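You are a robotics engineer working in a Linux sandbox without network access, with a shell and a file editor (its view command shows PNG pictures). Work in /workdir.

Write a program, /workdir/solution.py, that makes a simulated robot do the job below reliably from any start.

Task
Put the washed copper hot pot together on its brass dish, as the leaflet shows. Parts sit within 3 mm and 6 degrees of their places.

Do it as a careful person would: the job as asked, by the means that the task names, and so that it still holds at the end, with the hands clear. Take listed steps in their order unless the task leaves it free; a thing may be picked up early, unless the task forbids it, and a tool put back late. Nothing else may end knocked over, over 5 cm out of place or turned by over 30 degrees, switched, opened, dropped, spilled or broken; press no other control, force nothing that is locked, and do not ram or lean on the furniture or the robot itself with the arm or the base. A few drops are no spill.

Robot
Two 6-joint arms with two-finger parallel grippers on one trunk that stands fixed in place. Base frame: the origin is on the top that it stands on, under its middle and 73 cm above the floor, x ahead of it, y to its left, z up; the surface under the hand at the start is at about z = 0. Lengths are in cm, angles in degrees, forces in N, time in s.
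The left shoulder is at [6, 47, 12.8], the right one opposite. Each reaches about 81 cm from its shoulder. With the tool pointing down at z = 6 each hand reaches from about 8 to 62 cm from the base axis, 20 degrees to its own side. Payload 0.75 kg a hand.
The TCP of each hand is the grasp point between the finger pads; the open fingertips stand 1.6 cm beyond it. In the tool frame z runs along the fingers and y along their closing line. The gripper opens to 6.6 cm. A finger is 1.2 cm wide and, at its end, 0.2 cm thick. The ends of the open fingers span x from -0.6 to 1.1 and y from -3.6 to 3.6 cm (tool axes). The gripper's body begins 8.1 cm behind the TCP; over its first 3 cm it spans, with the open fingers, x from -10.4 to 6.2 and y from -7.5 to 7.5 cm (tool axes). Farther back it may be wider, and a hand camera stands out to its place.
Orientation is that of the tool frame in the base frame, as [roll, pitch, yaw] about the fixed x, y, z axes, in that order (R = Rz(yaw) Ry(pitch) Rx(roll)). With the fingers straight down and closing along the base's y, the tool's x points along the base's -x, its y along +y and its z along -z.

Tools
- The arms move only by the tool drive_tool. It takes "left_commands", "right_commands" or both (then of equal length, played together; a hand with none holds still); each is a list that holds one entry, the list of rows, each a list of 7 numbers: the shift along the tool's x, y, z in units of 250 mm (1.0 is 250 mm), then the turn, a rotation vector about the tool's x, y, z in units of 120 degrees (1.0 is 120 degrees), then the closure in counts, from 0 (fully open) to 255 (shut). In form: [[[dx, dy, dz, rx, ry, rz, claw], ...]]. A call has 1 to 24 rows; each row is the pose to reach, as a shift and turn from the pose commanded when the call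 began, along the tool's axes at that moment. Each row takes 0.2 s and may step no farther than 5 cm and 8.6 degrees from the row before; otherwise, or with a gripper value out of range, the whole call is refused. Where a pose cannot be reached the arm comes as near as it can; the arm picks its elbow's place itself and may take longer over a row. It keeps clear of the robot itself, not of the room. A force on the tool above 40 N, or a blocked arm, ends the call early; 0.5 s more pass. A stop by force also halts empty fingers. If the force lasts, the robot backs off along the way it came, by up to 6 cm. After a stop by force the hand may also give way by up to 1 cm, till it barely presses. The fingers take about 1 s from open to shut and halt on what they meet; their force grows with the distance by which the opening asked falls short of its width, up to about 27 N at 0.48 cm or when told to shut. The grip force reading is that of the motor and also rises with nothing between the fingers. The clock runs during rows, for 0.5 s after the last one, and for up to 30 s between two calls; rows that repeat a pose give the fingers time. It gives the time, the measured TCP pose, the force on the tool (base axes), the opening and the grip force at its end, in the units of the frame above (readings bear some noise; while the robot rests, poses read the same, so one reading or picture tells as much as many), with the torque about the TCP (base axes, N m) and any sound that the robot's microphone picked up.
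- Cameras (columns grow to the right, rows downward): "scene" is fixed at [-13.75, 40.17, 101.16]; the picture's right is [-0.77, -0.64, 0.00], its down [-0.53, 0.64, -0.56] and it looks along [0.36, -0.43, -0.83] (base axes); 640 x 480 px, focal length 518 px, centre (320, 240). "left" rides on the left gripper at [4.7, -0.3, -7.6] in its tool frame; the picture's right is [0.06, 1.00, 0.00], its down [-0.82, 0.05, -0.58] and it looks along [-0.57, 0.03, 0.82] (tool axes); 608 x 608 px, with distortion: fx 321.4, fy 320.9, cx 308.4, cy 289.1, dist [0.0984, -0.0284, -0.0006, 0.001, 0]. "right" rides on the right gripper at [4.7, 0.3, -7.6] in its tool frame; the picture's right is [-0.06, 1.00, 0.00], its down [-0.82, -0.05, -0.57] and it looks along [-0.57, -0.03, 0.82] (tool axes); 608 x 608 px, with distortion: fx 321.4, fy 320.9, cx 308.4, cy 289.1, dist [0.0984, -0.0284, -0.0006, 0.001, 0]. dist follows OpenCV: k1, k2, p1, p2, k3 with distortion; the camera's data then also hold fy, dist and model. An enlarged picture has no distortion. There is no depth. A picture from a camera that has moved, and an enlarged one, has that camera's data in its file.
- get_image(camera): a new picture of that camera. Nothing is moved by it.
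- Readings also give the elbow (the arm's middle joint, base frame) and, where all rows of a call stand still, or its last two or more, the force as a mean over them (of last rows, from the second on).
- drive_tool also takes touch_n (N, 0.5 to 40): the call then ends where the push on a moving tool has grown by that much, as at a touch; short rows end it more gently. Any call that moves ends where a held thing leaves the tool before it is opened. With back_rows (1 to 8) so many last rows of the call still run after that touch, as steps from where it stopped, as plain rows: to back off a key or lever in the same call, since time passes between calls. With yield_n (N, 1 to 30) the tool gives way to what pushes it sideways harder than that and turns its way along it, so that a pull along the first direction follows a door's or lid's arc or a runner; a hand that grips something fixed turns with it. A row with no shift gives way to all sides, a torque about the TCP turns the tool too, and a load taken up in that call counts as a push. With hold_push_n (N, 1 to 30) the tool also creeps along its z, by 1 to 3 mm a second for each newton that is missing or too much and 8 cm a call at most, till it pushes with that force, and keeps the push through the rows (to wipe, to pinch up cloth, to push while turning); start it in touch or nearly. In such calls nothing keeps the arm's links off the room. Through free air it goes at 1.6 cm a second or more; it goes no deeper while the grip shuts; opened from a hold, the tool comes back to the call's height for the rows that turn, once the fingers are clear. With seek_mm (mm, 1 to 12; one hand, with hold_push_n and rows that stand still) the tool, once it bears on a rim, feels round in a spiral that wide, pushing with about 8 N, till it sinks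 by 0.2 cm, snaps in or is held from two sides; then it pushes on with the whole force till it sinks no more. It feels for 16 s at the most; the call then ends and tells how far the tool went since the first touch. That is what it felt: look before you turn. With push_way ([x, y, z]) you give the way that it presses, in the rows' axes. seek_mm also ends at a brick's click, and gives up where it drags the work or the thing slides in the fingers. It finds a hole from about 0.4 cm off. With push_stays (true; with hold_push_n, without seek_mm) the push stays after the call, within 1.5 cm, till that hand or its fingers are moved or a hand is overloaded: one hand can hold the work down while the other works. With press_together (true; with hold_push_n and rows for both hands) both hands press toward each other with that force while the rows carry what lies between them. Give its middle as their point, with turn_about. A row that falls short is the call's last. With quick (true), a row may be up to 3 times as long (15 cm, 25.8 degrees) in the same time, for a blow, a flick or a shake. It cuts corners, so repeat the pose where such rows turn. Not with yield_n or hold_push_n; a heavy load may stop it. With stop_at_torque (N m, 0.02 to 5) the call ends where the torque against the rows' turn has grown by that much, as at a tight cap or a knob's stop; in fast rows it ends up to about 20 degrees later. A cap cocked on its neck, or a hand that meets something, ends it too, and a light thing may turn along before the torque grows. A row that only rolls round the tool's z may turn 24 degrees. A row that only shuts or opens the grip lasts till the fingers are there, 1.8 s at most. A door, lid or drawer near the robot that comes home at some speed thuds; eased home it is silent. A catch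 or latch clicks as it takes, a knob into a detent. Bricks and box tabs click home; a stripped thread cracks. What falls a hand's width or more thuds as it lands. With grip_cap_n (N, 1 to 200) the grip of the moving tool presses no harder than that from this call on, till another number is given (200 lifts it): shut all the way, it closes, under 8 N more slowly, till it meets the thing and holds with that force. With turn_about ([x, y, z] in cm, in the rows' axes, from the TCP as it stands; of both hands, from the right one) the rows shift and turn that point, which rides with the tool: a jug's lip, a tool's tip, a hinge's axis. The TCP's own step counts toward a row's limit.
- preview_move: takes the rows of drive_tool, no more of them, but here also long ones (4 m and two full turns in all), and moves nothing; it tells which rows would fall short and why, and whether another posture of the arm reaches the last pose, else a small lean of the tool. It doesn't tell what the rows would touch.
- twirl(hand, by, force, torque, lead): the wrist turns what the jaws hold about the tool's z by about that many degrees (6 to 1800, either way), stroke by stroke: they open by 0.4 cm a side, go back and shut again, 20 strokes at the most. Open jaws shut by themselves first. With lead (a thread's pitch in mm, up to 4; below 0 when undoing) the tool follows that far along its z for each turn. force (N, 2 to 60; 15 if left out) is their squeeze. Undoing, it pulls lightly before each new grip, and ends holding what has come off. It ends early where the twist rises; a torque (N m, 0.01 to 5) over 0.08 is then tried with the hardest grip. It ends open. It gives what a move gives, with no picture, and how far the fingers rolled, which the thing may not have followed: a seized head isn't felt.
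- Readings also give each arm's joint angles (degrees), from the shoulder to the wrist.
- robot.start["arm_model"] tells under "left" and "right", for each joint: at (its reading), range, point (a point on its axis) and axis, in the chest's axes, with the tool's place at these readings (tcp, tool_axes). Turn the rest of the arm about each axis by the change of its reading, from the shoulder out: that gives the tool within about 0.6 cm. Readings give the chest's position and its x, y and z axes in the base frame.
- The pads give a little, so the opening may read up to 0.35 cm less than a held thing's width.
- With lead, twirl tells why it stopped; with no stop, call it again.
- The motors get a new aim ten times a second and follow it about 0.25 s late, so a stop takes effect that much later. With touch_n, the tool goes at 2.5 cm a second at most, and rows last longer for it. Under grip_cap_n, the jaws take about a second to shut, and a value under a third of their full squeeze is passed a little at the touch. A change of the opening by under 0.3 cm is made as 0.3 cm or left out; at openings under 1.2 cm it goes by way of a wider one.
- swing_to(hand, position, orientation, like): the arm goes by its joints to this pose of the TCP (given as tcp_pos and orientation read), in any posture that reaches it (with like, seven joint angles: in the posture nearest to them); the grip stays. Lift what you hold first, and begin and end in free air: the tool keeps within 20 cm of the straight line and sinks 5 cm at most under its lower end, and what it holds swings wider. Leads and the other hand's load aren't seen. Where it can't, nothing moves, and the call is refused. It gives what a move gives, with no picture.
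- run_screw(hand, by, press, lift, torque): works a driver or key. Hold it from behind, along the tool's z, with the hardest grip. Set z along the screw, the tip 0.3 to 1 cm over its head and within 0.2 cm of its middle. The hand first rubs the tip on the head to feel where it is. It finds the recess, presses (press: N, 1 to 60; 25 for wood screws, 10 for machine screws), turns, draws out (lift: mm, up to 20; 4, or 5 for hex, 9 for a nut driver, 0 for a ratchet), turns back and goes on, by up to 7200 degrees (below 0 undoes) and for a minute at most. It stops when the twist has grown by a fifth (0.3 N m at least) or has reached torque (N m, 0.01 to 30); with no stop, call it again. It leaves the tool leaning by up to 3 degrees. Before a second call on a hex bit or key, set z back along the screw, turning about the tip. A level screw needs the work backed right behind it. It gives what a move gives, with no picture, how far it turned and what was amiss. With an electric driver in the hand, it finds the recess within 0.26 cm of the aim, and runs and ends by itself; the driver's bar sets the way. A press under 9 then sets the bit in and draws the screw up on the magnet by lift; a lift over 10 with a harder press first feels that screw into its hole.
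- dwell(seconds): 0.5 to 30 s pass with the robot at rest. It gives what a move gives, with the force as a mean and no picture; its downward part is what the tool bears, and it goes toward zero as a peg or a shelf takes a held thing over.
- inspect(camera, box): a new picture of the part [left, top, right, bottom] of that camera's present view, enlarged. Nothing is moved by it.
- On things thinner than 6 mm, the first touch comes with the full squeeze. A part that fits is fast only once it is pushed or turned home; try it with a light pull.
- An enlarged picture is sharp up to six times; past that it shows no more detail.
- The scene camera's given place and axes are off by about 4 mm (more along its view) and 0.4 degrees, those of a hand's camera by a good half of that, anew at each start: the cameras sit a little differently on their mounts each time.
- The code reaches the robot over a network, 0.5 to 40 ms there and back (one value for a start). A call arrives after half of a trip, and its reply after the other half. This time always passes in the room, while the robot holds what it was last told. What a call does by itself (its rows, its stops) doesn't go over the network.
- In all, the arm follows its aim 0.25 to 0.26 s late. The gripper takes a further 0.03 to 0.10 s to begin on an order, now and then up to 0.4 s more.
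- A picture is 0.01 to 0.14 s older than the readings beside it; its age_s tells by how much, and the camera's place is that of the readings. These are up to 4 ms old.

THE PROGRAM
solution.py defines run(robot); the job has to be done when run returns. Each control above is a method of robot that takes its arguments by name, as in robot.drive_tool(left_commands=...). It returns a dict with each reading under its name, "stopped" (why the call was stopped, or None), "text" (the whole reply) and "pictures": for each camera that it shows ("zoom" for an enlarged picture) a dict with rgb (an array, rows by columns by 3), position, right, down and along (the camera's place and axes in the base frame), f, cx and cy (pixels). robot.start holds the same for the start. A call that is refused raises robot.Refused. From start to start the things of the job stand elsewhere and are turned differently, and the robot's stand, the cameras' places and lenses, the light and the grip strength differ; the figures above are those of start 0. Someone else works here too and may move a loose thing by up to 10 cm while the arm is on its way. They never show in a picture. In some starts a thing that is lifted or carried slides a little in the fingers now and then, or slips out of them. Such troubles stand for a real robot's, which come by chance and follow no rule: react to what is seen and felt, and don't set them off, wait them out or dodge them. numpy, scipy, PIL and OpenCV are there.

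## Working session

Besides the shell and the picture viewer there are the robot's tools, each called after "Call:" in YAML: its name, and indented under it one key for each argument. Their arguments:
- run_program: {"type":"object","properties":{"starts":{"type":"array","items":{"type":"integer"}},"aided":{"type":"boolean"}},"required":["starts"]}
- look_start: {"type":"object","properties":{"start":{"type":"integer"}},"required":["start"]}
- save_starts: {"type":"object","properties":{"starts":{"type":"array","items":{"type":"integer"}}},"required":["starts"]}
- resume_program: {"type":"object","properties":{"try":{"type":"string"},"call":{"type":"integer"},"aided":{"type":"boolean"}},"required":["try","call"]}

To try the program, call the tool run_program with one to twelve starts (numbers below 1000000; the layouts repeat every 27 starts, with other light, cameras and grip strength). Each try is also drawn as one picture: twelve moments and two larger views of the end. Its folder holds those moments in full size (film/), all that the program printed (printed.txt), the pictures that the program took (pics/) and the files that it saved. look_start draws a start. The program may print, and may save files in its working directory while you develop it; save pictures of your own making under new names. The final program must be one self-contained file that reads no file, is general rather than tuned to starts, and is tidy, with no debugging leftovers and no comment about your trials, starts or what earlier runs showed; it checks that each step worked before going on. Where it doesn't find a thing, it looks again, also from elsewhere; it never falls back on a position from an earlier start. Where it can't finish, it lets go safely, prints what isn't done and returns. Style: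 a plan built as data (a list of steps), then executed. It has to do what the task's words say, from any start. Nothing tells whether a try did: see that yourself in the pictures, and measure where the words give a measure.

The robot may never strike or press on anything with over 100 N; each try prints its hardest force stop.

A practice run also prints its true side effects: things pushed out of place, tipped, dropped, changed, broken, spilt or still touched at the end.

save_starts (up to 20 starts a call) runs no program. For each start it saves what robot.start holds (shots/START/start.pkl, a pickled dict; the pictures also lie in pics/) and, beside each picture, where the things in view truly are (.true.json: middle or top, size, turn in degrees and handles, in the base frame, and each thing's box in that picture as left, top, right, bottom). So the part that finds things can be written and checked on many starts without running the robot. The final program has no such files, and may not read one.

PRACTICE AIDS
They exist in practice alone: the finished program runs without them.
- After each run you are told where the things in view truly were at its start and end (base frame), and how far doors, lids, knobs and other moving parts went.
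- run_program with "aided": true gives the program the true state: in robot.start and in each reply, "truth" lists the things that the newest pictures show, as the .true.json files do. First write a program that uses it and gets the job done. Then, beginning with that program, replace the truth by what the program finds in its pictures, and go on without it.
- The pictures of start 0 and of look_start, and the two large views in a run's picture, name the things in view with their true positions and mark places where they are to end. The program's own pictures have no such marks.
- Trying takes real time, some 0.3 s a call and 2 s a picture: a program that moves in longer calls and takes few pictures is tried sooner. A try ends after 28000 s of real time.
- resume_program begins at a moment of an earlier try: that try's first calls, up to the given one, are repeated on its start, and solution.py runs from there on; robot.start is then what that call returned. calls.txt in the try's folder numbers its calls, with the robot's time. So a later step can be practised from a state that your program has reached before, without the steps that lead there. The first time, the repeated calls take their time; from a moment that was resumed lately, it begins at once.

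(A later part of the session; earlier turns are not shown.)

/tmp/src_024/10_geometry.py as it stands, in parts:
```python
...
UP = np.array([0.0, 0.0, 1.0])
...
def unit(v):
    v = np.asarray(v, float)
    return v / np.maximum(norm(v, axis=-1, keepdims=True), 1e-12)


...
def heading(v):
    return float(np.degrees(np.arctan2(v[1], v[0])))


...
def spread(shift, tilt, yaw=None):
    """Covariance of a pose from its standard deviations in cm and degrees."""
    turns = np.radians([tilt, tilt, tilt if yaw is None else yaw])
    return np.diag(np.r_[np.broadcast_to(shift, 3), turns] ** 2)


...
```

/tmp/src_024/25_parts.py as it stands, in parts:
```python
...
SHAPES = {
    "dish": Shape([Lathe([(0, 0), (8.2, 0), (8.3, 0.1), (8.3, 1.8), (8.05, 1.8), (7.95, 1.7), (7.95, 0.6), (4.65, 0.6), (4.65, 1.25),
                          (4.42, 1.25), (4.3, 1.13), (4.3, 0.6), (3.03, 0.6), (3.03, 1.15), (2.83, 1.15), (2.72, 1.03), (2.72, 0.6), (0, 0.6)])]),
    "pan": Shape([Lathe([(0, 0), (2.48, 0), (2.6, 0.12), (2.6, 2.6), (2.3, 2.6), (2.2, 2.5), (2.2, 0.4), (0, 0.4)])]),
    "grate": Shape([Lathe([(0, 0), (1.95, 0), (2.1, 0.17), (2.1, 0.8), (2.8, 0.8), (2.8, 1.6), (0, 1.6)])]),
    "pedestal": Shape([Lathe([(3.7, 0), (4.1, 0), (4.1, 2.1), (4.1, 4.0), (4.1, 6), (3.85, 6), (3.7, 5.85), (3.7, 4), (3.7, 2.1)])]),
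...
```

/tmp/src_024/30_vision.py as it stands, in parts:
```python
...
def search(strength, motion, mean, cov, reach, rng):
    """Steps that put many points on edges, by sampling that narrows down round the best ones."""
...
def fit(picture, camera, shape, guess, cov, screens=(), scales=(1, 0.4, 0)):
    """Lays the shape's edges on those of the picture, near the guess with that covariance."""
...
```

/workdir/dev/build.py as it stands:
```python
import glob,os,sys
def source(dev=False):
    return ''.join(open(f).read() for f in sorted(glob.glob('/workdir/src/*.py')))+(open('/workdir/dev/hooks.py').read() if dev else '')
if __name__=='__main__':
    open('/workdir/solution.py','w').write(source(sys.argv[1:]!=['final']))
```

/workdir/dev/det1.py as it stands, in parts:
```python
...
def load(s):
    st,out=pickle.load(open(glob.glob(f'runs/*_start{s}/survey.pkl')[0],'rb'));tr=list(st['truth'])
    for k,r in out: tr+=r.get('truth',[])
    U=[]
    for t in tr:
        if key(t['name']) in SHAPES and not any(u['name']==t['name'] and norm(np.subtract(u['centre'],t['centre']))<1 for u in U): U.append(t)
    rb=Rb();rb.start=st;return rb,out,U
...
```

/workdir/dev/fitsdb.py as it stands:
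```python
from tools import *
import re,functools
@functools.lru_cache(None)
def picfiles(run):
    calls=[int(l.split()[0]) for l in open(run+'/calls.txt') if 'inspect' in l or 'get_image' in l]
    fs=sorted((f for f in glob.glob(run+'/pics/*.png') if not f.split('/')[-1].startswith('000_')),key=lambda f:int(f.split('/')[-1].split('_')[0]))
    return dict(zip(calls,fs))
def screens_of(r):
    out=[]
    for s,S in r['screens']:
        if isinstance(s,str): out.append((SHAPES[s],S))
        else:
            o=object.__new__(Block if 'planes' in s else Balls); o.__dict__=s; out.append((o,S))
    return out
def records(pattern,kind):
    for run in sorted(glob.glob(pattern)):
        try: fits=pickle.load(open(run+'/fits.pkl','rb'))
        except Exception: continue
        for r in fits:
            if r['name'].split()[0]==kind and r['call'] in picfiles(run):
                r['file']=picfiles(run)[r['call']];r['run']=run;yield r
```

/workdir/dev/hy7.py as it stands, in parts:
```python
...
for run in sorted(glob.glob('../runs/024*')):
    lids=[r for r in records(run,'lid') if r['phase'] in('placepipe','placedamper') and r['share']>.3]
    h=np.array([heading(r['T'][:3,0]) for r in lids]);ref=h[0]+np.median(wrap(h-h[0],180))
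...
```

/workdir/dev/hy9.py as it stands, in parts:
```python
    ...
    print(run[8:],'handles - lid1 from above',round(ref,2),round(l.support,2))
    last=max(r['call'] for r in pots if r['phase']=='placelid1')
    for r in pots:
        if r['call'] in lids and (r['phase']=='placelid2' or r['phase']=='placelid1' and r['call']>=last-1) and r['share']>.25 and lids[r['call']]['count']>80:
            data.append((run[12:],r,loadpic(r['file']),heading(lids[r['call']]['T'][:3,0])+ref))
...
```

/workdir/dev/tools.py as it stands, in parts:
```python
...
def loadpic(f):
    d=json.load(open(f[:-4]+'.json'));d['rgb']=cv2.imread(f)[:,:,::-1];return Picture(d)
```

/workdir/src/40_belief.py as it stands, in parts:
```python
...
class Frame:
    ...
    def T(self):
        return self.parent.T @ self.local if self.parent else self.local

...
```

```bash
cd /workdir; grep -n "PLACE\|TROUBLE\|watch None\|glide off\|release\|centre\|SPIN" runs/025_start229/log.txt | sed -n '/PLACE pedestal/,$p' | cut -d: -f2- | cut -c1-150 | grep -v "glide off" | head -90; grep -c SPIN runs/025*/log.txt; grep "handle yaw" runs/025*/log.txt | awk '{print $1,$NF}' | cut -c10-60 | grep -v None | head -70 | tr '\n' ' '
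```

```text
[125] PLACE pedestal left
[131]   watch None rel [-0.04 -0.11  6.37] tilt 0.7 yaw -60.3 sd [0.05 0.06 0.04] misfit [0.11 6.42] []
[141]   watch None rel [-0.05 -0.    1.16] tilt 0.3 yaw -60.2 sd [0.03 0.04 0.03] misfit [0.05 1.17] []
[146]   watch None rel [ 0.15 -0.21  0.61] tilt 1.5 yaw -59.6 sd [0.04 0.04 0.03] misfit [0.26 0.72] []
[153]   watch None rel [-0.12 -0.08  0.94] tilt 1.9 yaw -60.5 sd [0.03 0.04 0.03] misfit [0.14 1.07] []
[158]   watch None rel [ 0.29 -0.74  0.61] tilt 2.7 yaw -60.5 sd [0.08 0.05 0.03] misfit [0.8  0.81] []
[161]   watch None rel [-0.09  0.13  1.13] tilt 0.3 yaw -60.1 sd [0.03 0.03 0.03] misfit [0.16 1.16] []
[166]   watch None rel [ 0.43 -0.58  0.57] tilt 3.3 yaw -60.5 sd [0.07 0.06 0.03] misfit [0.72 0.81] []
[173]   watch None rel [-0.23  0.23  0.99] tilt 0.6 yaw -60.6 sd [0.04 0.04 0.03] misfit [0.33 1.03] []
[176]   watch None rel [-0.11 -0.08  0.07] tilt 1.2 yaw -60.2 sd [0.03 0.03 0.03] misfit [0.14 0.15] []
[176]   centre
[179]   watch None rel [-0.1   0.14  0.02] tilt 0.5 yaw -61.2 sd [0.03 0.03 0.03] misfit [0.17 0.06] []
[182]   watch None rel [-0.07  0.16  0.35] tilt 0.3 yaw -61.0 sd [0.03 0.03 0.03] misfit [0.17 0.38] []
[182]   centred [-0.07  0.16]
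[182]   release
[187]   watch None rel [-0.09  0.07 -0.02] tilt 0.4 yaw -61.0 sd [0.03 0.03 0.03] misfit [0.11 0.05] []
[204] PLACE pot right
[210]   watch None rel [-0.22  0.5   3.88] tilt 1.4 yaw 107.0 sd [0.08 0.1  0.06] misfit [0.55 4.13] []
[220]   watch None rel [-0.1   0.09  1.45] tilt 0.1 yaw 106.0 sd [0.05 0.08 0.05] misfit [0.13 1.47] []
[223]   watch None rel [0.01 0.09 1.36] tilt 0.2 yaw 105.8 sd [0.05 0.07 0.05] misfit [0.09 1.4 ] []
[227]   watch None rel [-0.13  0.03  0.11] tilt 0.3 yaw 105.4 sd [0.05 0.07 0.05] misfit [0.13 0.16] []
[227]   centre
[230]   watch None rel [0.02 0.1  0.19] tilt 0.2 yaw 105.6 sd [0.04 0.07 0.05] misfit [0.1  0.22] []
[233]   watch None rel [ 0.02 -0.03  0.08] tilt 0.2 yaw 106.6 sd [0.04 0.07 0.04] misfit [0.03 0.11] []
[233]   centred [0.02 0.08]
[233]   release
[237]   watch None rel [ 0.01 -0.03  0.05] tilt 0.4 yaw 106.6 sd [0.04 0.07 0.04] misfit [0.03 0.12] []
[260] PLACE lid 1 left
[269]   watch None rel [0.02 1.96 7.68] tilt 2.4 yaw -0.0 sd [0.1  0.17 0.07] misfit [1.96 8.03] []
[276]   watch None rel [0.13 0.25 1.33] tilt 0.1 yaw -0.1 sd [0.04 0.05 0.04] misfit [0.29 1.35] []
[283]   watch None rel [0.08 0.06 1.44] tilt 0.7 yaw 0.1 sd [0.04 0.05 0.04] misfit [0.1  1.55] []
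[287]   watch None rel [-0.01 -0.05 -0.05] tilt 0.3 yaw -0.0 sd [0.04 0.04 0.04] misfit [0.06 0.09] []
[287]   centre
[287]   centred [ 0.02 -0.  ]
[287]   release
[292]   watch None rel [-0.08 -0.13 -0.05] tilt 1.5 yaw -0.7 sd [0.03 0.04 0.04] misfit [0.19 0.28] []
[320]   release
[339] PLACE lid 2 right
[346]   watch None rel [-0.24  1.6   6.69] tilt 1.7 yaw 2.0 sd [0.07 0.06 0.05] misfit [1.71 6.95] []
[352]   watch None rel [ 0.03 -0.01  1.33] tilt 0.4 yaw -0.7 sd [0.04 0.04 0.04] misfit [0.06 1.39] []
[356]   watch None rel [ 0.06 -0.13  0.01] tilt 0.5 yaw -0.8 sd [0.04 0.04 0.04] misfit [0.18 0.09] []
[356]   centre
[359]   watch None rel [ 0.04 -0.03  0.03] tilt 0.1 yaw -0.3 sd [0.04 0.04 0.04] misfit [0.07 0.04] []
[359]   centred [-0.11 -0.03]
[359]   release
[364]   watch None rel [-0.   -0.05 -0.02] tilt 0.4 yaw -0.5 sd [0.04 0.04 0.03] misfit [0.08 0.08] []
[382] PLACE pipe right
[390]   watch None rel [0.46 0.12 4.17] tilt 0.5 yaw 165.2 sd [0.04 0.05 0.05] misfit [0.47 4.2 ] []
[400]   watch None rel [0.02 0.08 2.75] tilt 0.5 yaw 165.3 sd [0.04 0.05 0.04] misfit [0.08 2.78] []
[404]   watch None rel [ 0.07 -0.06 -0.03] tilt 0.3 yaw 165.1 sd [0.03 0.04 0.04] misfit [0.09 0.05] []
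[404]   centre
[404]   centred [ 0.03 -0.05]
[404]   release
[408]   watch None rel [ 0.08 -0.07 -0.04] tilt 0.2 yaw 165.1 sd [0.04 0.04 0.04] misfit [0.11 0.06] []
[426] PLACE damper right
[433]   watch None rel [-0.08  0.01  2.55] tilt 1.6 yaw 75.4 sd [0.04 0.04 0.04] misfit [0.08 2.62] []
[439]   watch None rel [ 0.01 -0.05  1.32] tilt 0.1 yaw 74.9 sd [0.03 0.04 0.03] misfit [0.05 1.32] []
[442]   watch None rel [ 0.01 -0.04  0.08] tilt 0.2 yaw 74.9 sd [0.03 0.03 0.03] misfit [0.04 0.09] []
[442]   centre
[442]   centred [ 0.05 -0.07]
[442]   release
[447]   watch None rel [-0.   -0.04 -0.01] tilt 0.5 yaw 74.9 sd [0.03 0.03 0.03] misfit [0.04 0.03] []
runs/025_start222/log.txt:0
runs/025_start223/log.txt:0
runs/025_start224/log.txt:0
runs/025_start225/log.txt:0
runs/025_start226/log.txt:0
runs/025_start227/log.txt:0
runs/025_start228/log.txt:0
runs/025_start229/log.txt:0
runs/025_start230/log.txt:0
runs/025_start231/log.txt:0
start222/log.txt:[6] -89.58970031142235 start222/log.txt:[9] 0.22162048518657684 start222/log.txt:[57] -0.143778994679451 start222/log.txt:[57] 0.10218291729688644 start222/log.txt:[92] -0.2453714907169342 start222/log.txt:[92] -0.04003528133034706 start222/log.txt:[135] -0.021566690877079964 start222/log.txt:[135] 0.1697014570236206 start222/log.txt:[137] -0.657241940498352 start222/log.txt:[139] -0.6041212677955627 start222/log.txt:[186] -0.784291610121727 start222/log.txt:[250] 0.22593285143375397 start223/log.txt:[6] 80.21310967206955 start223/log.txt:[11] -2.0902473405003548 start223/log.txt:[55] -0.0012593300780281425 start223/log.txt:[55] 0.0975802093744278 start223/log.txt:[55] 0.09297150373458862 start223/log.txt:[57] -0.1363075077533722 start223/log.txt:[111] -0.1796674281358719 start223/log.txt:[111] -0.2988581359386444 start223/log.txt:[111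] -0.3836279511451721 start223/log.txt:[124] -0.45252299308776855 start223/log.txt:[161] -0.6911734640598297 start223/log.txt:[161] -0.4643900394439697 start223/log.txt:[212] -1.0951130911707878 start223/log.txt:[256] -0.6827719509601593 start224/log.txt:[10] -86.68018731474876 start224/log.txt:[20] -1.171861693263054 start224/log.txt:[161] -88.46862038969994 start224/log.txt:[204] -0.4858750104904175 start224/log.txt:[277] -0.15146075189113617 start225/log.txt:[8] -90.1388959735632 start225/log.txt:[60] -0.4737592041492462 start225/log.txt:[105] -0.4147406816482544 start225/log.txt:[145] -0.4212982654571533 start225/log.txt:[147] -1.182832047343254 start225/log.txt:[195] -0.8291879892349243 start225/log.txt:[236] -0.12027116119861603 start226/log.txt:[6] 66.17914189398289 start226/log.txt:[54] -0.01548156701028347 start226/log.txt:[54] 0.009348207153379917 start226/log.txt:[95] 0.13970822095870972 start226/log.txt:[95] 0.13458935916423798 start226/log.txt:[114] -0.11166355758905411 start226/log.txt:[114] 0.2041579633951187 start226/log.txt:[118] 0.44591283798217773 start226/log.txt:[121] 0.00396371353417635 start226/log.txt:[152] -0.1159772276878357 start226/log.txt:[152] 0.09666280448436737 start226/log.txt:[204] -0.20662513375282288 start226/log.txt:[247] -0.4804193079471588 start227/log.txt:[65] 74.43024092912674 start227/log.txt:[106] 0.01710154116153717 start227/log.txt:[106] 0.055250655859708786 start227/log.txt:[155] -0.16484922170639038 start227/log.txt:[155] -0.08527863770723343 start227/log.txt:[207] 0.3385583162307739 start227/log.txt:[250] -0.527509868144989 start228/log.txt:[6] -89.46977353096008 start228/log.txt:[16] 1.0676870346069336 start228/log.txt:[56] -0.11927507817745209 start228/log.txt:[56] 0.08547479659318924 start228/log.txt:[111] -0.060810528695583344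 start228/log.txt:[111] -0.06579446792602539 start228/log.txt:[152] -0.10487234592437744 start228/log.txt:[152] 0.06896200776100159 start228/log.txt:[212] -0.8748085498809814 start228/log.txt:[262] 0.11750859022140503 start229/log.txt:[7] -2.3306626677513123 start229/log.txt:[63] -2.3715875446796417 
```

```bash
cd /workdir; python3 dev/seats.py "runs/025*" | cut -c1-170; ls runs/025_start229 | head -20
```

```text
pan tries 16 ok 10
   aligned_ok [-0.11  0.02  0.89  0.39  0.  ] sd [0.18 0.15 0.25 0.34 0.  ]
   down_ok [0.01 0.03 0.07 0.8  0.  ] sd [0.06 0.08 0.17 0.92 0.  ]
   free [-0.    0.03 -0.04  0.2   0.  ] sd [0.04 0.07 0.02 0.1  0.  ]
     miss [0.08 0.37 1.1  0.7  0.  ] [0.21 0.22 0.2  5.3  0.  ]
     miss [0.06 0.09 1.02 0.1  0.  ] [0.34 0.04 0.24 6.5  0.  ]
     miss [-0.03 -0.13  0.84  0.3   0.  ] [ 0.13 -0.17  0.15  4.5   0.  ]
     miss [-0.2  -0.08  0.91  0.1   0.  ] [ 0.11 -0.17  0.18  4.6   0.  ]
     miss [-0.2  -0.04  0.96  0.5   0.  ] [-0.12  0.04  0.09  0.4   0.  ]
     miss [-0.08  0.18  1.22  0.6   0.  ] [0.09 0.15 0.22 2.9  0.  ]
grate tries 13 ok 5
   aligned_ok [0.01 0.07 0.88 0.32 0.  ] sd [0.07 0.05 0.65 0.16 0.  ]
   down_ok [ 0.04 -0.    0.1   0.42  0.  ] sd [0.07 0.03 0.04 0.21 0.  ]
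   free [ 0.01 -0.01  0.04  0.24  0.  ] sd [0.06 0.05 0.02 0.12 0.  ]
     miss [-0.07  0.17  1.58  0.    0.  ] [0.05 0.08 0.02 0.1  0.  ]
     miss [-0.11  0.02  1.66  0.4   0.  ] [-0.07  0.04  0.07  0.1   0.  ]
     miss [-0.13  0.04  1.46  0.3   0.  ] [-0.13 -0.05  0.03  0.4   0.  ]
     miss [ 0.02 -0.04  1.09  0.4   0.  ] [ 0.08 -0.07  0.05  0.3   0.  ]
     miss [-0.11  0.06  0.92  0.3   0.  ] [0.02 0.05 0.06 0.2  0.  ]
     miss [-0.18  0.07  1.12  0.2   0.  ] [-0.38  0.49  0.7   1.9   0.  ]
     miss [ 0.01 -0.03  1.24  0.3   0.  ] [-0.03  0.07  0.01  0.3   0.  ]
     miss [-0.04 -0.12  1.2   0.3   0.  ] [-0.1   0.06  0.04  0.2   0.  ]
pedestal tries 17 ok 10
   aligned_ok [-0.04  0.04  0.96  0.52  0.  ] sd [0.1  0.08 0.34 0.26 0.  ]
   down_ok [0.03 0.02 0.04 0.42 0.  ] sd [0.05 0.07 0.11 0.24 0.  ]
   free [ 0.02 -0.01 -0.01  0.35  0.  ] sd [0.06 0.05 0.01 0.11 0.  ]
     miss [0.04 0.01 1.24 0.5  0.  ] [ 0.36 -0.47  0.6   2.1   0.  ]
     miss [-0.05 -0.    1.16  0.3   0.  ] [ 0.15 -0.21  0.61  1.5   0.  ]
     miss [-0.12 -0.08  0.94  1.9   0.  ] [ 0.29 -0.74  0.61  2.7   0.  ]
     miss [-0.09  0.13  1.13  0.3   0.  ] [ 0.43 -0.58  0.57  3.3   0.  ]
     miss [-0.23  0.23  0.99  0.6   0.  ] [-0.11 -0.08  0.07  1.2   0.  ]
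     miss [-0.05  0.02  0.97  0.3   0.  ] [ 0.19 -0.16  0.59  2.4   0.  ]
     miss [-0.23 -0.02  0.95  1.6   0.  ] [ 0.16 -0.14  0.53  1.7   0.  ]
pot tries 17 ok 6
   aligned_ok [0.02 0.06 0.32 0.47 0.  ] sd [0.06 0.07 0.42 0.38 0.  ]
   down_ok [-0.   -0.01  0.1   0.58  0.  ] sd [0.06 0.05 0.1  0.2  0.  ]
   free [-0.02  0.    0.01  0.35  0.  ] sd [0.05 0.06 0.03 0.12 0.  ]
     miss [-0.05 -0.    1.28  0.1   0.  ] [0.41 0.21 0.67 1.9  0.  ]
     miss [-0.09  0.06  1.19  0.4   0.  ] [0.04 0.09 0.05 0.4  0.  ]
     miss [ 0.02 -0.03  1.12  0.4   0.  ] [-0.28  0.12  0.08  0.6   0.  ]
     miss [-0.05 -0.    1.17  0.5   0.  ] [0.02 0.03 0.05 0.4  0.  ]
     miss [0.27 0.19 1.04 1.   0.  ] [0.06 0.1  0.05 0.7  0.  ]
     miss [-0.01  0.11  1.14  0.3   0.  ] [0.08 0.15 0.04 0.2  0.  ]
     miss [0.16 0.22 1.39 0.4  0.  ] [0.21 0.64 0.73 2.9  0.  ]
     miss [-0.02 -0.01  0.82  0.1   0.  ] [0.05 0.12 0.1  0.5  0.  ]
     miss [0.01 0.09 1.36 0.2  0.  ] [-0.13  0.03  0.11  0.3   0.  ]
     miss [-0.03  0.18  1.03  0.3   0.  ] [0.12 0.06 0.04 0.2  0.  ]
     miss [-0.04  0.15  1.3   0.2   0.  ] [-0.06  0.12  0.    0.2   0.  ]
lid tries 21 ok 15
   aligned_ok [0.   0.03 1.19 0.37 0.03] sd [0.06 0.07 0.35 0.25 0.3 ]
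   down_ok [ 0.02 -0.03 -0.    0.43  0.09] sd [0.04 0.05 0.04 0.22 0.28]
   free [ 0.01 -0.04 -0.04  0.48 -0.05] sd [0.04 0.04 0.02 0.3  0.46]
     miss [ 0.03 -0.04  1.34  0.3  -0.  ] [-0.02 -0.1   0.02  0.4  -0.  ]
     miss [-0.11  0.16  1.13  0.3   0.1 ] [ 0.02 -0.02 -0.    0.4  -0.2 ]
     miss [-0.05  0.06  1.31  0.1   0.2 ] [-0.09 -0.06  0.07  0.5  -0.1 ]
     miss [-0.12 -0.07  1.06  0.6   0.5 ] [-0.06 -0.1  -0.01  0.4   0.4 ]
     miss [ 0.03 -0.01  1.33  0.4  -0.7 ] [ 0.06 -0.13  0.01  0.5  -0.8 ]
     miss [-0.1  -0.07  1.21  0.6   0.3 ] [-0.11  0.02  0.16  0.2  -0.1 ]
pipe tries 11 ok 7
   aligned_ok [0.03 0.01 2.24 0.47 0.  ] sd [0.03 0.08 0.91 0.28 0.  ]
   down_ok [ 0.04 -0.03 -0.01  0.49  0.  ] sd [0.06 0.04 0.03 0.22 0.  ]
   free [ 0.01 -0.01 -0.02  0.38  0.  ] sd [0.07 0.08 0.03 0.18 0.  ]
     miss [0.08 0.09 2.88 0.1  0.  ] [-0.   -0.08 -0.06  0.6   0.  ]
     miss [0.11 0.02 2.58 0.3  0.  ] [ 0.08  0.1  -0.03  0.5   0.  ]
     miss [-0.   -0.07  2.67  0.4   0.  ] [-0.04 -0.12 -0.01  0.5   0.  ]
     miss [ 0.02 -0.09  2.84  0.2   0.  ] [-0.13 -0.14  0.16  0.4   0.  ]
damper tries 11 ok 9
   aligned_ok [0.03 0.01 1.13 0.29 0.  ] sd [0.08 0.09 0.35 0.2  0.  ]
   down_ok [ 0.02 -0.01  0.03  0.34  0.  ] sd [0.06 0.03 0.06 0.23 0.  ]
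   free [ 0.01 -0.01 -0.01  0.49  0.  ] sd [0.05 0.03 0.02 0.1  0.  ]
     miss [0.05 0.06 1.09 0.3  0.  ] [ 0.06 -0.13  0.05  0.5   0.  ]
     miss [ 0.05 -0.11  1.21  0.4   0.  ] [-0.09  0.02  0.05  0.7   0.  ]
pan rms aligned 0.262 down 0.1 change 0.251 free 0.085 max [0.09 0.09 0.16]
grate rms aligned 0.115 down 0.084 change 0.147 free 0.082 max [0.12 0.12 0.16]
pedestal rms aligned 0.147 down 0.091 change 0.145 free 0.081 max [0.1  0.11 0.11]
pot rms aligned 0.116 down 0.073 change 0.122 free 0.08 max [0.09 0.12 0.13]
lid rms aligned 0.097 down 0.072 change 0.122 free 0.07 max [0.1  0.1  0.15]
pipe rms aligned 0.096 down 0.083 change 0.143 free 0.11 max [0.12 0.14 0.19]
damper rms aligned 0.128 down 0.07 change 0.154 free 0.06 max [0.08 0.08 0.09]
calls.txt
film
film.png
fits.pkl
log.txt
pics
printed.txt
solution.py
v
```

```bash
cd /workdir; awk -F'[][]' '$2>=204 && $2<=250' runs/025_start229/log.txt | grep "fit\|route\|PLACE" | cut -c1-150 | tail -42; cat dev/tools.py | head -40; cat dev/montage.py
```

```text
[222]    fit l dish OK  0.44/406/0.4 step [-0.06 -0.02 -0.01] [ 0.3 -0.  -0.5] chi 1.4 sd 0.07
[222]    fit l pot OK  0.55/419/0.9 step [0.   0.07 0.02] [-0.   0.1  0. ] chi 0.6 sd 0.13 0.55 0.56
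[223]    fit r pot OK  0.63/252/0.6 step [-0.02 -0.03  0.  ] [ 0.2 -0.2 -0. ] chi 0.7 sd 0.07
[223]   watch None rel [0.01 0.09 1.36] tilt 0.2 yaw 105.8 sd [0.05 0.07 0.05] misfit [0.09 1.4 ] []
[226]    fit l pedestal OK  0.48/125/0.2 step [0.07 0.05 0.02] [-0.  -0.1 -0.1] chi 0.9 sd 0.11
[226]    fit l dish OK  0.43/371/0.4 step [-0.07 -0.02  0.  ] [ 0.2  0.  -0.5] chi 1.6 sd 0.07
[226]    fit l pot OK  0.58/434/1.0 step [-0.06 -0.04  0.03] [-0.8  0.6  0. ] chi 0.9 sd 0.14 0.58 0.58
[227]    fit r pot OK  0.64/247/0.6 step [-0.02 -0.09  0.  ] [ 0.1 -0.1  0. ] chi 1.2 sd 0.08
[227]   watch None rel [-0.13  0.03  0.11] tilt 0.3 yaw 105.4 sd [0.05 0.07 0.05] misfit [0.13 0.16] []
[229]    fit l pedestal OK  0.51/131/0.2 step [0.07 0.03 0.02] [-0.  -0.1 -0.1] chi 1.0 sd 0.11
[229]    fit l dish OK  0.43/371/0.4 step [-0.07 -0.02 -0.01] [ 0.2 -0.  -0.4] chi 1.5 sd 0.07
[229]    fit l pot OK  0.57/435/1.0 step [0.01 0.01 0.  ] [-0.2  0.1 -0. ] chi 0.2 sd 0.12 0.57 0.57
[230]    fit r pot OK  0.63/248/0.6 step [-0.04 -0.05 -0.01] [ 0.1 -0.1 -0. ] chi 1.0 sd 0.07
[230]   watch None rel [0.02 0.1  0.19] tilt 0.2 yaw 105.6 sd [0.04 0.07 0.05] misfit [0.1  0.22] []
[232]    fit l pedestal OK  0.48/128/0.2 step [ 0.02 -0.12 -0.  ] [ 0.3 -0.1 -0.4] chi 1.7 sd 0.11
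[232]    fit l dish OK  0.44/374/0.4 step [-0.05  0.04 -0.  ] [ 0.1  0.  -0.4] chi 1.4 sd 0.07
[232]    fit l pot OK  0.57/435/1.0 step [-0.04 -0.    0.01] [-0.4  0.4 -0. ] chi 0.5 sd 0.12 0.57 0.57
[233]    fit r pot OK  0.62/248/0.6 step [-0.03 -0.03 -0.03] [ 0.1 -0.1 -0. ] chi 0.7 sd 0.06
[233]   watch None rel [ 0.02 -0.03  0.08] tilt 0.2 yaw 106.6 sd [0.04 0.07 0.04] misfit [0.03 0.11] []
[236]    fit l pedestal OK  0.52/125/0.2 step [ 0.03 -0.09 -0.03] [ 0.1 -0.1 -0.2] chi 1.1 sd 0.11
[236]    fit l dish OK  0.45/373/0.4 step [-0.05  0.05 -0.01] [ 0.   0.  -0.5] chi 1.6 sd 0.07
[236]    fit l pot OK  0.59/451/1.0 step [-0.01  0.02 -0.04] [0.1 0.3 0. ] chi 0.3 sd 0.19 0.59 0.59
[237]    fit r pot OK  0.73/297/0.6 step [-0.03 -0.03  0.08] [ 0.2 -0.1 -0. ] chi 0.8 sd 0.14
[237]   watch None rel [ 0.01 -0.03  0.05] tilt 0.4 yaw 106.6 sd [0.04 0.07 0.04] misfit [0.03 0.12] []
[237]   route left 30 to [26.99 47.   25.81] zmax 25.8 q [  0. -17.  99.  -1.  96.   2.]
[239]   route right 20 to [ 26.99 -47.    25.81] zmax 25.8 q [  1. -17.  99.  -1.  95.   5.]
[244]    fit s pipe OK  0.59/320/1.0 step [-0.08  0.16  0.2 ] [-0.1 -0.  -0.1] chi 0.3 sd 0.79
[244]    fit s damper OK  0.72/129/1.0 step [ 0.25 -0.55 -0.6 ] [-0.4  0.6  0.3] chi 0.7 sd 0.86
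[244]    fit s dish OK  0.52/460/0.5 step [ 0.02 -0.03 -0.08] [-0.1  0.1  0. ] chi 0.6 sd 0.27
[244]    fit s pipe OK  0.58/301/1.0 step [-0.05  0.09  0.13] [-0.   0.  -0.1] chi 0.3 sd 0.79
[244]    fit s damper OK  0.69/123/1.0 step [ 0.25 -0.55 -0.61] [-0.4  0.6  0.3] chi 0.7 sd 0.86
[244]    fit s lid 1 BAD 0.30/21/0.1 step [ 0.11 -0.02  0.  ] [-0.1  0.1  0.1] chi 0.8 sd 0.29
[244]    fit s lid 2 BAD 0.72/12/0.1 step [ 0.07  0.05 -0.01] [-0.  -0.1  0. ] chi 0.4 sd 0.30
[244]    fit s dish OK  0.52/460/0.5 step [ 0.04 -0.01 -0.09] [-0.2 -0.   0. ] chi 0.8 sd 0.27
[244]    fit s damper OK  0.73/69/0.6 step [ 0.03 -0.19 -0.21] [-0.1  0.9  0.2] chi 0.7 sd 0.86
[244]    fit s lid 1 BAD 0.26/21/0.1 step [ 0.09 -0.01  0.  ] [-0.   0.1  0.1] chi 0.6 sd 0.29
[244]    fit s lid 2 BAD 0.72/12/0.1 step [ 0.07  0.05 -0.01] [-0.  -0.1  0. ] chi 0.4 sd 0.30
[244]   route right 19 to [ 31.76 -13.93  29.36] zmax 29.4 q [ 50.  13.  65.   4.  83. -18.]
[246]    fit r pot OK  0.75/517/1.0 step [-0.06 -0.19  0.25] [ 0.3  0.2 -0.2] chi 1.8 sd 0.23 0.75 0.75
[246]   route right 19 to [ 26.99 -47.    25.81] zmax 30.0 q [  0. -17.  99.  -1.  95.   5.]
[247]   route left 23 to [48.97 25.29 12.9 ] zmax 26.1 q [ -37.   45.   52.   26.   94. -122.]
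[250]    fit l lid 1 OK  0.54/190/1.0 step [0.3  0.34 0.09] [ 0.4  2.6 -0.1] chi 2.3 sd 0.29 0.54 0.59
import sys,pickle,json,glob,time; sys.path.insert(0,'/workdir/dev')
import build; open('/workdir/dev/sol.py','w').write(build.source())
from sol import *
from montage import montage
np.set_printoptions(precision=2,suppress=True,linewidth=170)
def key(n): return n.split()[-1]
def truthpose(t):
    n=key(t['name']);R=about(2,t['yaw']);c=np.array(t['centre'])
    if t['tilt']: R=about(1,-t['tilt'])@R
    return pose(R,c-R@[0,4.4 if n=='lid' else 0,dict(dish=1.8,pan=2.6,grate=1.6,pedestal=6,pot=10,lid=3,pipe=6.6,damper=3.2)[n]/2])
def draw(pic,items,scale=1,img=None,gain=True):
    im=pic.rgb[:,:,::-1].copy() if img is None else img
    if gain: im=(255*(im/255.)**.65).astype(np.uint8)
    im=cv2.resize(im,None,fx=scale,fy=scale,interpolation=cv2.INTER_CUBIC)
    for it in items:
        cam,shape,T=it[:3];sc=it[3] if len(it)>3 else ()
        px,n,m,_=outline(pic,cam,shape,T,sc)
        if not len(px): continue
        st,ex=pic.peaks(px,n,4);w=pull(st,ex,m,np.zeros(6),1.)[0]
        for p,k in zip(px,w): cv2.circle(im,tuple(np.rint(((p+.5)*scale-.5)*8).astype(int)),8,(0,255,0) if k>.3 else (255,0,255),-1,cv2.LINE_AA,3)
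    return im
def loadpic(f):
    d=json.load(open(f[:-4]+'.json'));d['rgb']=cv2.imread(f)[:,:,::-1];return Picture(d)
import sys,cv2,numpy as np
def montage(files,out,cols=3,scale=1.0,label=True):
    ims=[]
    for f in files:
        im=cv2.imread(f) if isinstance(f,str) else f
        if scale!=1: im=cv2.resize(im,None,fx=scale,fy=scale,interpolation=cv2.INTER_AREA if scale<1 else cv2.INTER_CUBIC)
        if label and isinstance(f,str): cv2.putText(im,f[-28:],(4,14),0,0.45,(0,255,255),1)
        ims.append(im)
    h=max(i.shape[0] for i in ims);w=max(i.shape[1] for i in ims)
    rows=(len(ims)+cols-1)//cols
    M=np.zeros((rows*h,cols*w,3),np.uint8)
    for k,i in enumerate(ims): M[k//cols*h:k//cols*h+i.shape[0],k%cols*w:k%cols*w+i.shape[1]]=i
    cv2.imwrite(out,M)
if __name__=='__main__':
    montage(sys.argv[4:],sys.argv[1],int(sys.argv[2]),float(sys.argv[3]))
```

```bash
cd /workdir/dev; cat > bias1.py <<'EOF'
from fitsdb import *
TR={222:((31.7,-21.4),(31.7,-21.5),(31.7,-21.5),(31.7,-21.5)),
223:((41.6,8.0),(41.6,7.9),(41.6,7.9),(41.5,7.9)),
224:((37.6,-19.4),(37.7,-19.3),(37.6,-19.2),(37.6,-19.3)),
225:((35.6,6.6),(35.6,6.5),(35.6,6.5),(35.6,6.5)),
226:((34.6,7.8),(34.6,7.8),(34.6,7.7),(34.7,7.6)),
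227:((29.2,3.4),(29.2,3.3),(29.2,3.3),(29.2,3.1)),
228:((40.3,9.9),(40.25,9.85),(40.2,9.8),(40.3,9.9)),
229:((35.5,-7.7),(35.5,-7.8),(35.5,-8.0),(35.6,-8.1)),
230:((44.6,-3.3),(44.7,-3.4),(44.7,-3.3),(44.7,-3.2)),
231:((31.1,-9.0),(31.1,-9.0),(31.0,-9.1),(31.0,-9.1))}
if __name__=='__main__':
  for n,tr in TR.items():
    run=f'../runs/025_start{n}';R={}
    for k in('dish','pedestal','pot','pipe'):
        for r in records(run,k): R.setdefault(r['call'],{})[k]=r
    for ph in('placepot','placelid1','placelid2','placepipe','placedamper'):
        cs=[c for c in R if 'dish' in R[c] and 'pot' in R[c] and R[c]['dish']['phase']==ph and R[c]['dish']['count']>150]
        if not cs: continue
        c=max(cs);pic=loadpic(R[c]['dish']['file']);F={}
        for k,r in R[c].items(): F[k]=fit(pic,r['cam'],SHAPES[k],r['T'],spread(.5,2),screens_of(r),(0,0,0))
        cam=R[c]['dish']['cam'];v=unit((F['dish'].T[:3,3]-cam[:3,3])*[1,1,0]);A=np.array([v,np.cross(UP,v),UP])
        el=np.degrees(np.arcsin(unit(cam[:3,3]-F['pot'].T[:3,3])[2]))
        true=np.r_[np.subtract(tr[2],tr[0]),5.81]
        d=F['pot'].T[:3,3]-F['dish'].T[:3,3]
        print(n,ph[5:].ljust(6),f'az {heading(v):4.0f} el {el:2.0f} f {pic.focal[0]:4.0f}','pot-dish err',A@(d-true),'belief',A@(R[c]['pot']['T'][:3,3]-R[c]['dish']['T'][:3,3]-true),'tilt dish',np.degrees(A@F['dish'].T[:3,2])[:2],'pot',np.degrees(A@F['pot'].T[:3,2])[:2],R[c]['dish']['count'])
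EOF
OMP_NUM_THREADS=1 timeout 550 python3 bias1.py
```

```text
222 pot    az -100 el 28 f  572 pot-dish err [-0.13 -0.03  0.03] belief [-0.13 -0.02  0.02] tilt dish [ 0.25 -0.11] pot [0.03 0.03] 475
222 lid1   az  -69 el 37 f  612 pot-dish err [-0.1  -0.04  0.01] belief [-0.07 -0.03  0.01] tilt dish [ 0.65 -0.16] pot [-0.23  0.25] 168
223 pot    az  -92 el 31 f  551 pot-dish err [-0.17  0.03  0.04] belief [-0.17  0.03  0.03] tilt dish [0.41 0.21] pot [-0.02  0.31] 406
223 lid1   az  -49 el 57 f  354 pot-dish err [-0.21  0.04 -0.34] belief [-0.18  0.04 -0.06] tilt dish [-0.53  0.1 ] pot [0.19 0.2 ] 153
224 pot    az  -94 el 21 f  354 pot-dish err [0.15 0.14 0.07] belief [0.17 0.14 0.05] tilt dish [-0.21 -0.02] pot [-0.08 -0.13] 306
225 pot    az  -97 el 32 f  541 pot-dish err [-0.14 -0.03  0.03] belief [-0.14 -0.03  0.02] tilt dish [ 0.33 -0.16] pot [-0.22 -0.06] 369
226 pot    az  -98 el 30 f  560 pot-dish err [-0.21  0.    0.04] belief [-0.22  0.    0.04] tilt dish [0.03 0.01] pot [-0.15  0.09] 415
227 pot    az -107 el 31 f  556 pot-dish err [-0.19 -0.04  0.04] belief [-0.19 -0.04  0.04] tilt dish [ 0.14 -0.04] pot [-0.05  0.01] 417
228 pot    az  -93 el 30 f  551 pot-dish err [-0.17  0.12  0.04] belief [-0.18  0.12  0.04] tilt dish [0.29 0.07] pot [-0.15  0.18] 398
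228 lid2   az  -33 el 56 f  354 pot-dish err [ 0.19  0.09 -0.29] belief [ 0.12  0.07 -0.01] tilt dish [-0.06  0.33] pot [-0.26  0.2 ] 152
229 pot    az -106 el 31 f  552 pot-dish err [-0.34 -0.05  0.05] belief [-0.36 -0.06  0.04] tilt dish [0.23 0.05] pot [-0.22  0.15] 373
230 pot    az  -82 el 31 f  552 pot-dish err [-0.09  0.    0.04] belief [-0.09  0.    0.03] tilt dish [0.24 0.1 ] pot [-0.17  0.12] 392
231 pot    az  -95 el 31 f  559 pot-dish err [-0.17  0.12  0.06] belief [-0.17  0.12  0.05] tilt dish [ 0.24 -0.05] pot [-0.01  0.02] 393
```

```bash
cd /workdir/dev; cat > ba1.py <<'EOF'
# gathers pictures of the seated stack
from fitsdb import *
from bias1 import TR
ORDER=['pan','grate','pedestal','pot','lid1','lid2','pipe','damper']
out=[]
for run in sorted(glob.glob('../runs/025*')+glob.glob('../runs/024*')):
    n=int(run.split('start')[1]);log=open(run+'/log.txt').read().split('\n')
    rel={};part=None
    for l in log:
        m=re.match(r'\[(\d+)\]',l)
        if not m: continue
        q=re.search(r'PLACE (\w+ ?\d?)',l)
        if q: part=q.group(1).strip()
        if 'PICK' in l or 'RECOVER' in l: part=None
        if 'release' in l and part: rel[part]=int(m.group(1))
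    fits=pickle.load(open(run+'/fits.pkl','rb'));R={}
    for r in fits:
        if r['name'] in('dish','pan','grate','pedestal','pot','pipe','damper','lid 1','lid 2') and r['call'] in picfiles(run) and r['call']>rel.get(r['name'],0): R.setdefault(r['call'],{})[r['name']]=r
    byphase={}
    for c,d in R.items():
        if len(d)>1:
            r=next(iter(d.values()))
            key=(r['phase'],tuple(sorted(d)),picfiles(run)[c].split('_')[-1][:-4],round(heading(r['cam'][:3,2])/25))
            byphase[key]=c
    for c in sorted(byphase.values()): out.append((n,c,picfiles(run)[c],R[c]))
pickle.dump(out,open('ba.pkl','wb'))
import collections
print(len(out),collections.Counter(tuple(sorted(d[3])) for d in out).most_common(25))
EOF
OMP_NUM_THREADS=1 timeout 550 python3 ba1.py; python3 - <<'EOF'
import json,glob
f=sorted(glob.glob('/workdir/shots/0/pics/*scene*.true.json'))[0]
d=json.load(open(f))
for t in (d if isinstance(d,list) else d.get('things',d)): print({k:t[k] for k in t if k in('name','size')})
EOF
```

```text
604 [(('dish', 'pan'), 77), (('dish', 'grate', 'pan'), 54), (('lid 1', 'pot'), 54), (('lid 1', 'lid 2', 'pipe'), 52), (('lid 1', 'lid 2', 'pot'), 47), (('dish', 'pedestal'), 45), (('dish', 'grate', 'pedestal'), 38), (('dish', 'grate'), 36), (('dish', 'pedestal', 'pot'), 29), (('lid 1', 'lid 2'), 29), (('damper', 'lid 1', 'lid 2', 'pipe'), 18), (('lid 1', 'pipe'), 17), (('dish', 'lid 1', 'lid 2', 'pot'), 14), (('dish', 'pot'), 13), (('dish', 'lid 1', 'pot'), 13), (('lid 2', 'pipe'), 13), (('dish', 'lid 1', 'pedestal', 'pot'), 13), (('damper', 'lid 2', 'pipe'), 8), (('lid 2', 'pot'), 7), (('lid 1', 'lid 2', 'pipe', 'pot'), 6), (('damper', 'lid 1', 'pipe'), 5), (('dish', 'lid 1', 'lid 2', 'pipe', 'pot'), 3), (('dish', 'lid 1', 'lid 2', 'pedestal', 'pot'), 3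), (('damper', 'pipe'), 2), (('dish', 'lid 1', 'lid 2', 'pedestal', 'pipe', 'pot'), 1)]
{'name': 'brass dish', 'size': [16.6, 16.6, 1.8]}
{'name': 'ash pan', 'size': [5.2, 5.2, 2.6]}
{'name': 'charcoal grate', 'size': [5.6, 5.6, 1.6]}
{'name': 'copper pedestal', 'size': [8.2, 8.2, 6.0]}
{'name': 'copper pot', 'size': [22.1, 16.7, 10.0]}
{'name': 'half lid', 'size': [17.0, 8.2, 3.0]}
{'name': 'half lid', 'size': [17.0, 8.2, 3.0]}
{'name': 'chimney pipe', 'size': [5.3, 5.3, 6.6]}
{'name': 'damper', 'size': [5.0, 5.0, 3.2]}
{'name': 'white prep board', 'size': [92.0, 35.0, 0.8]}
```

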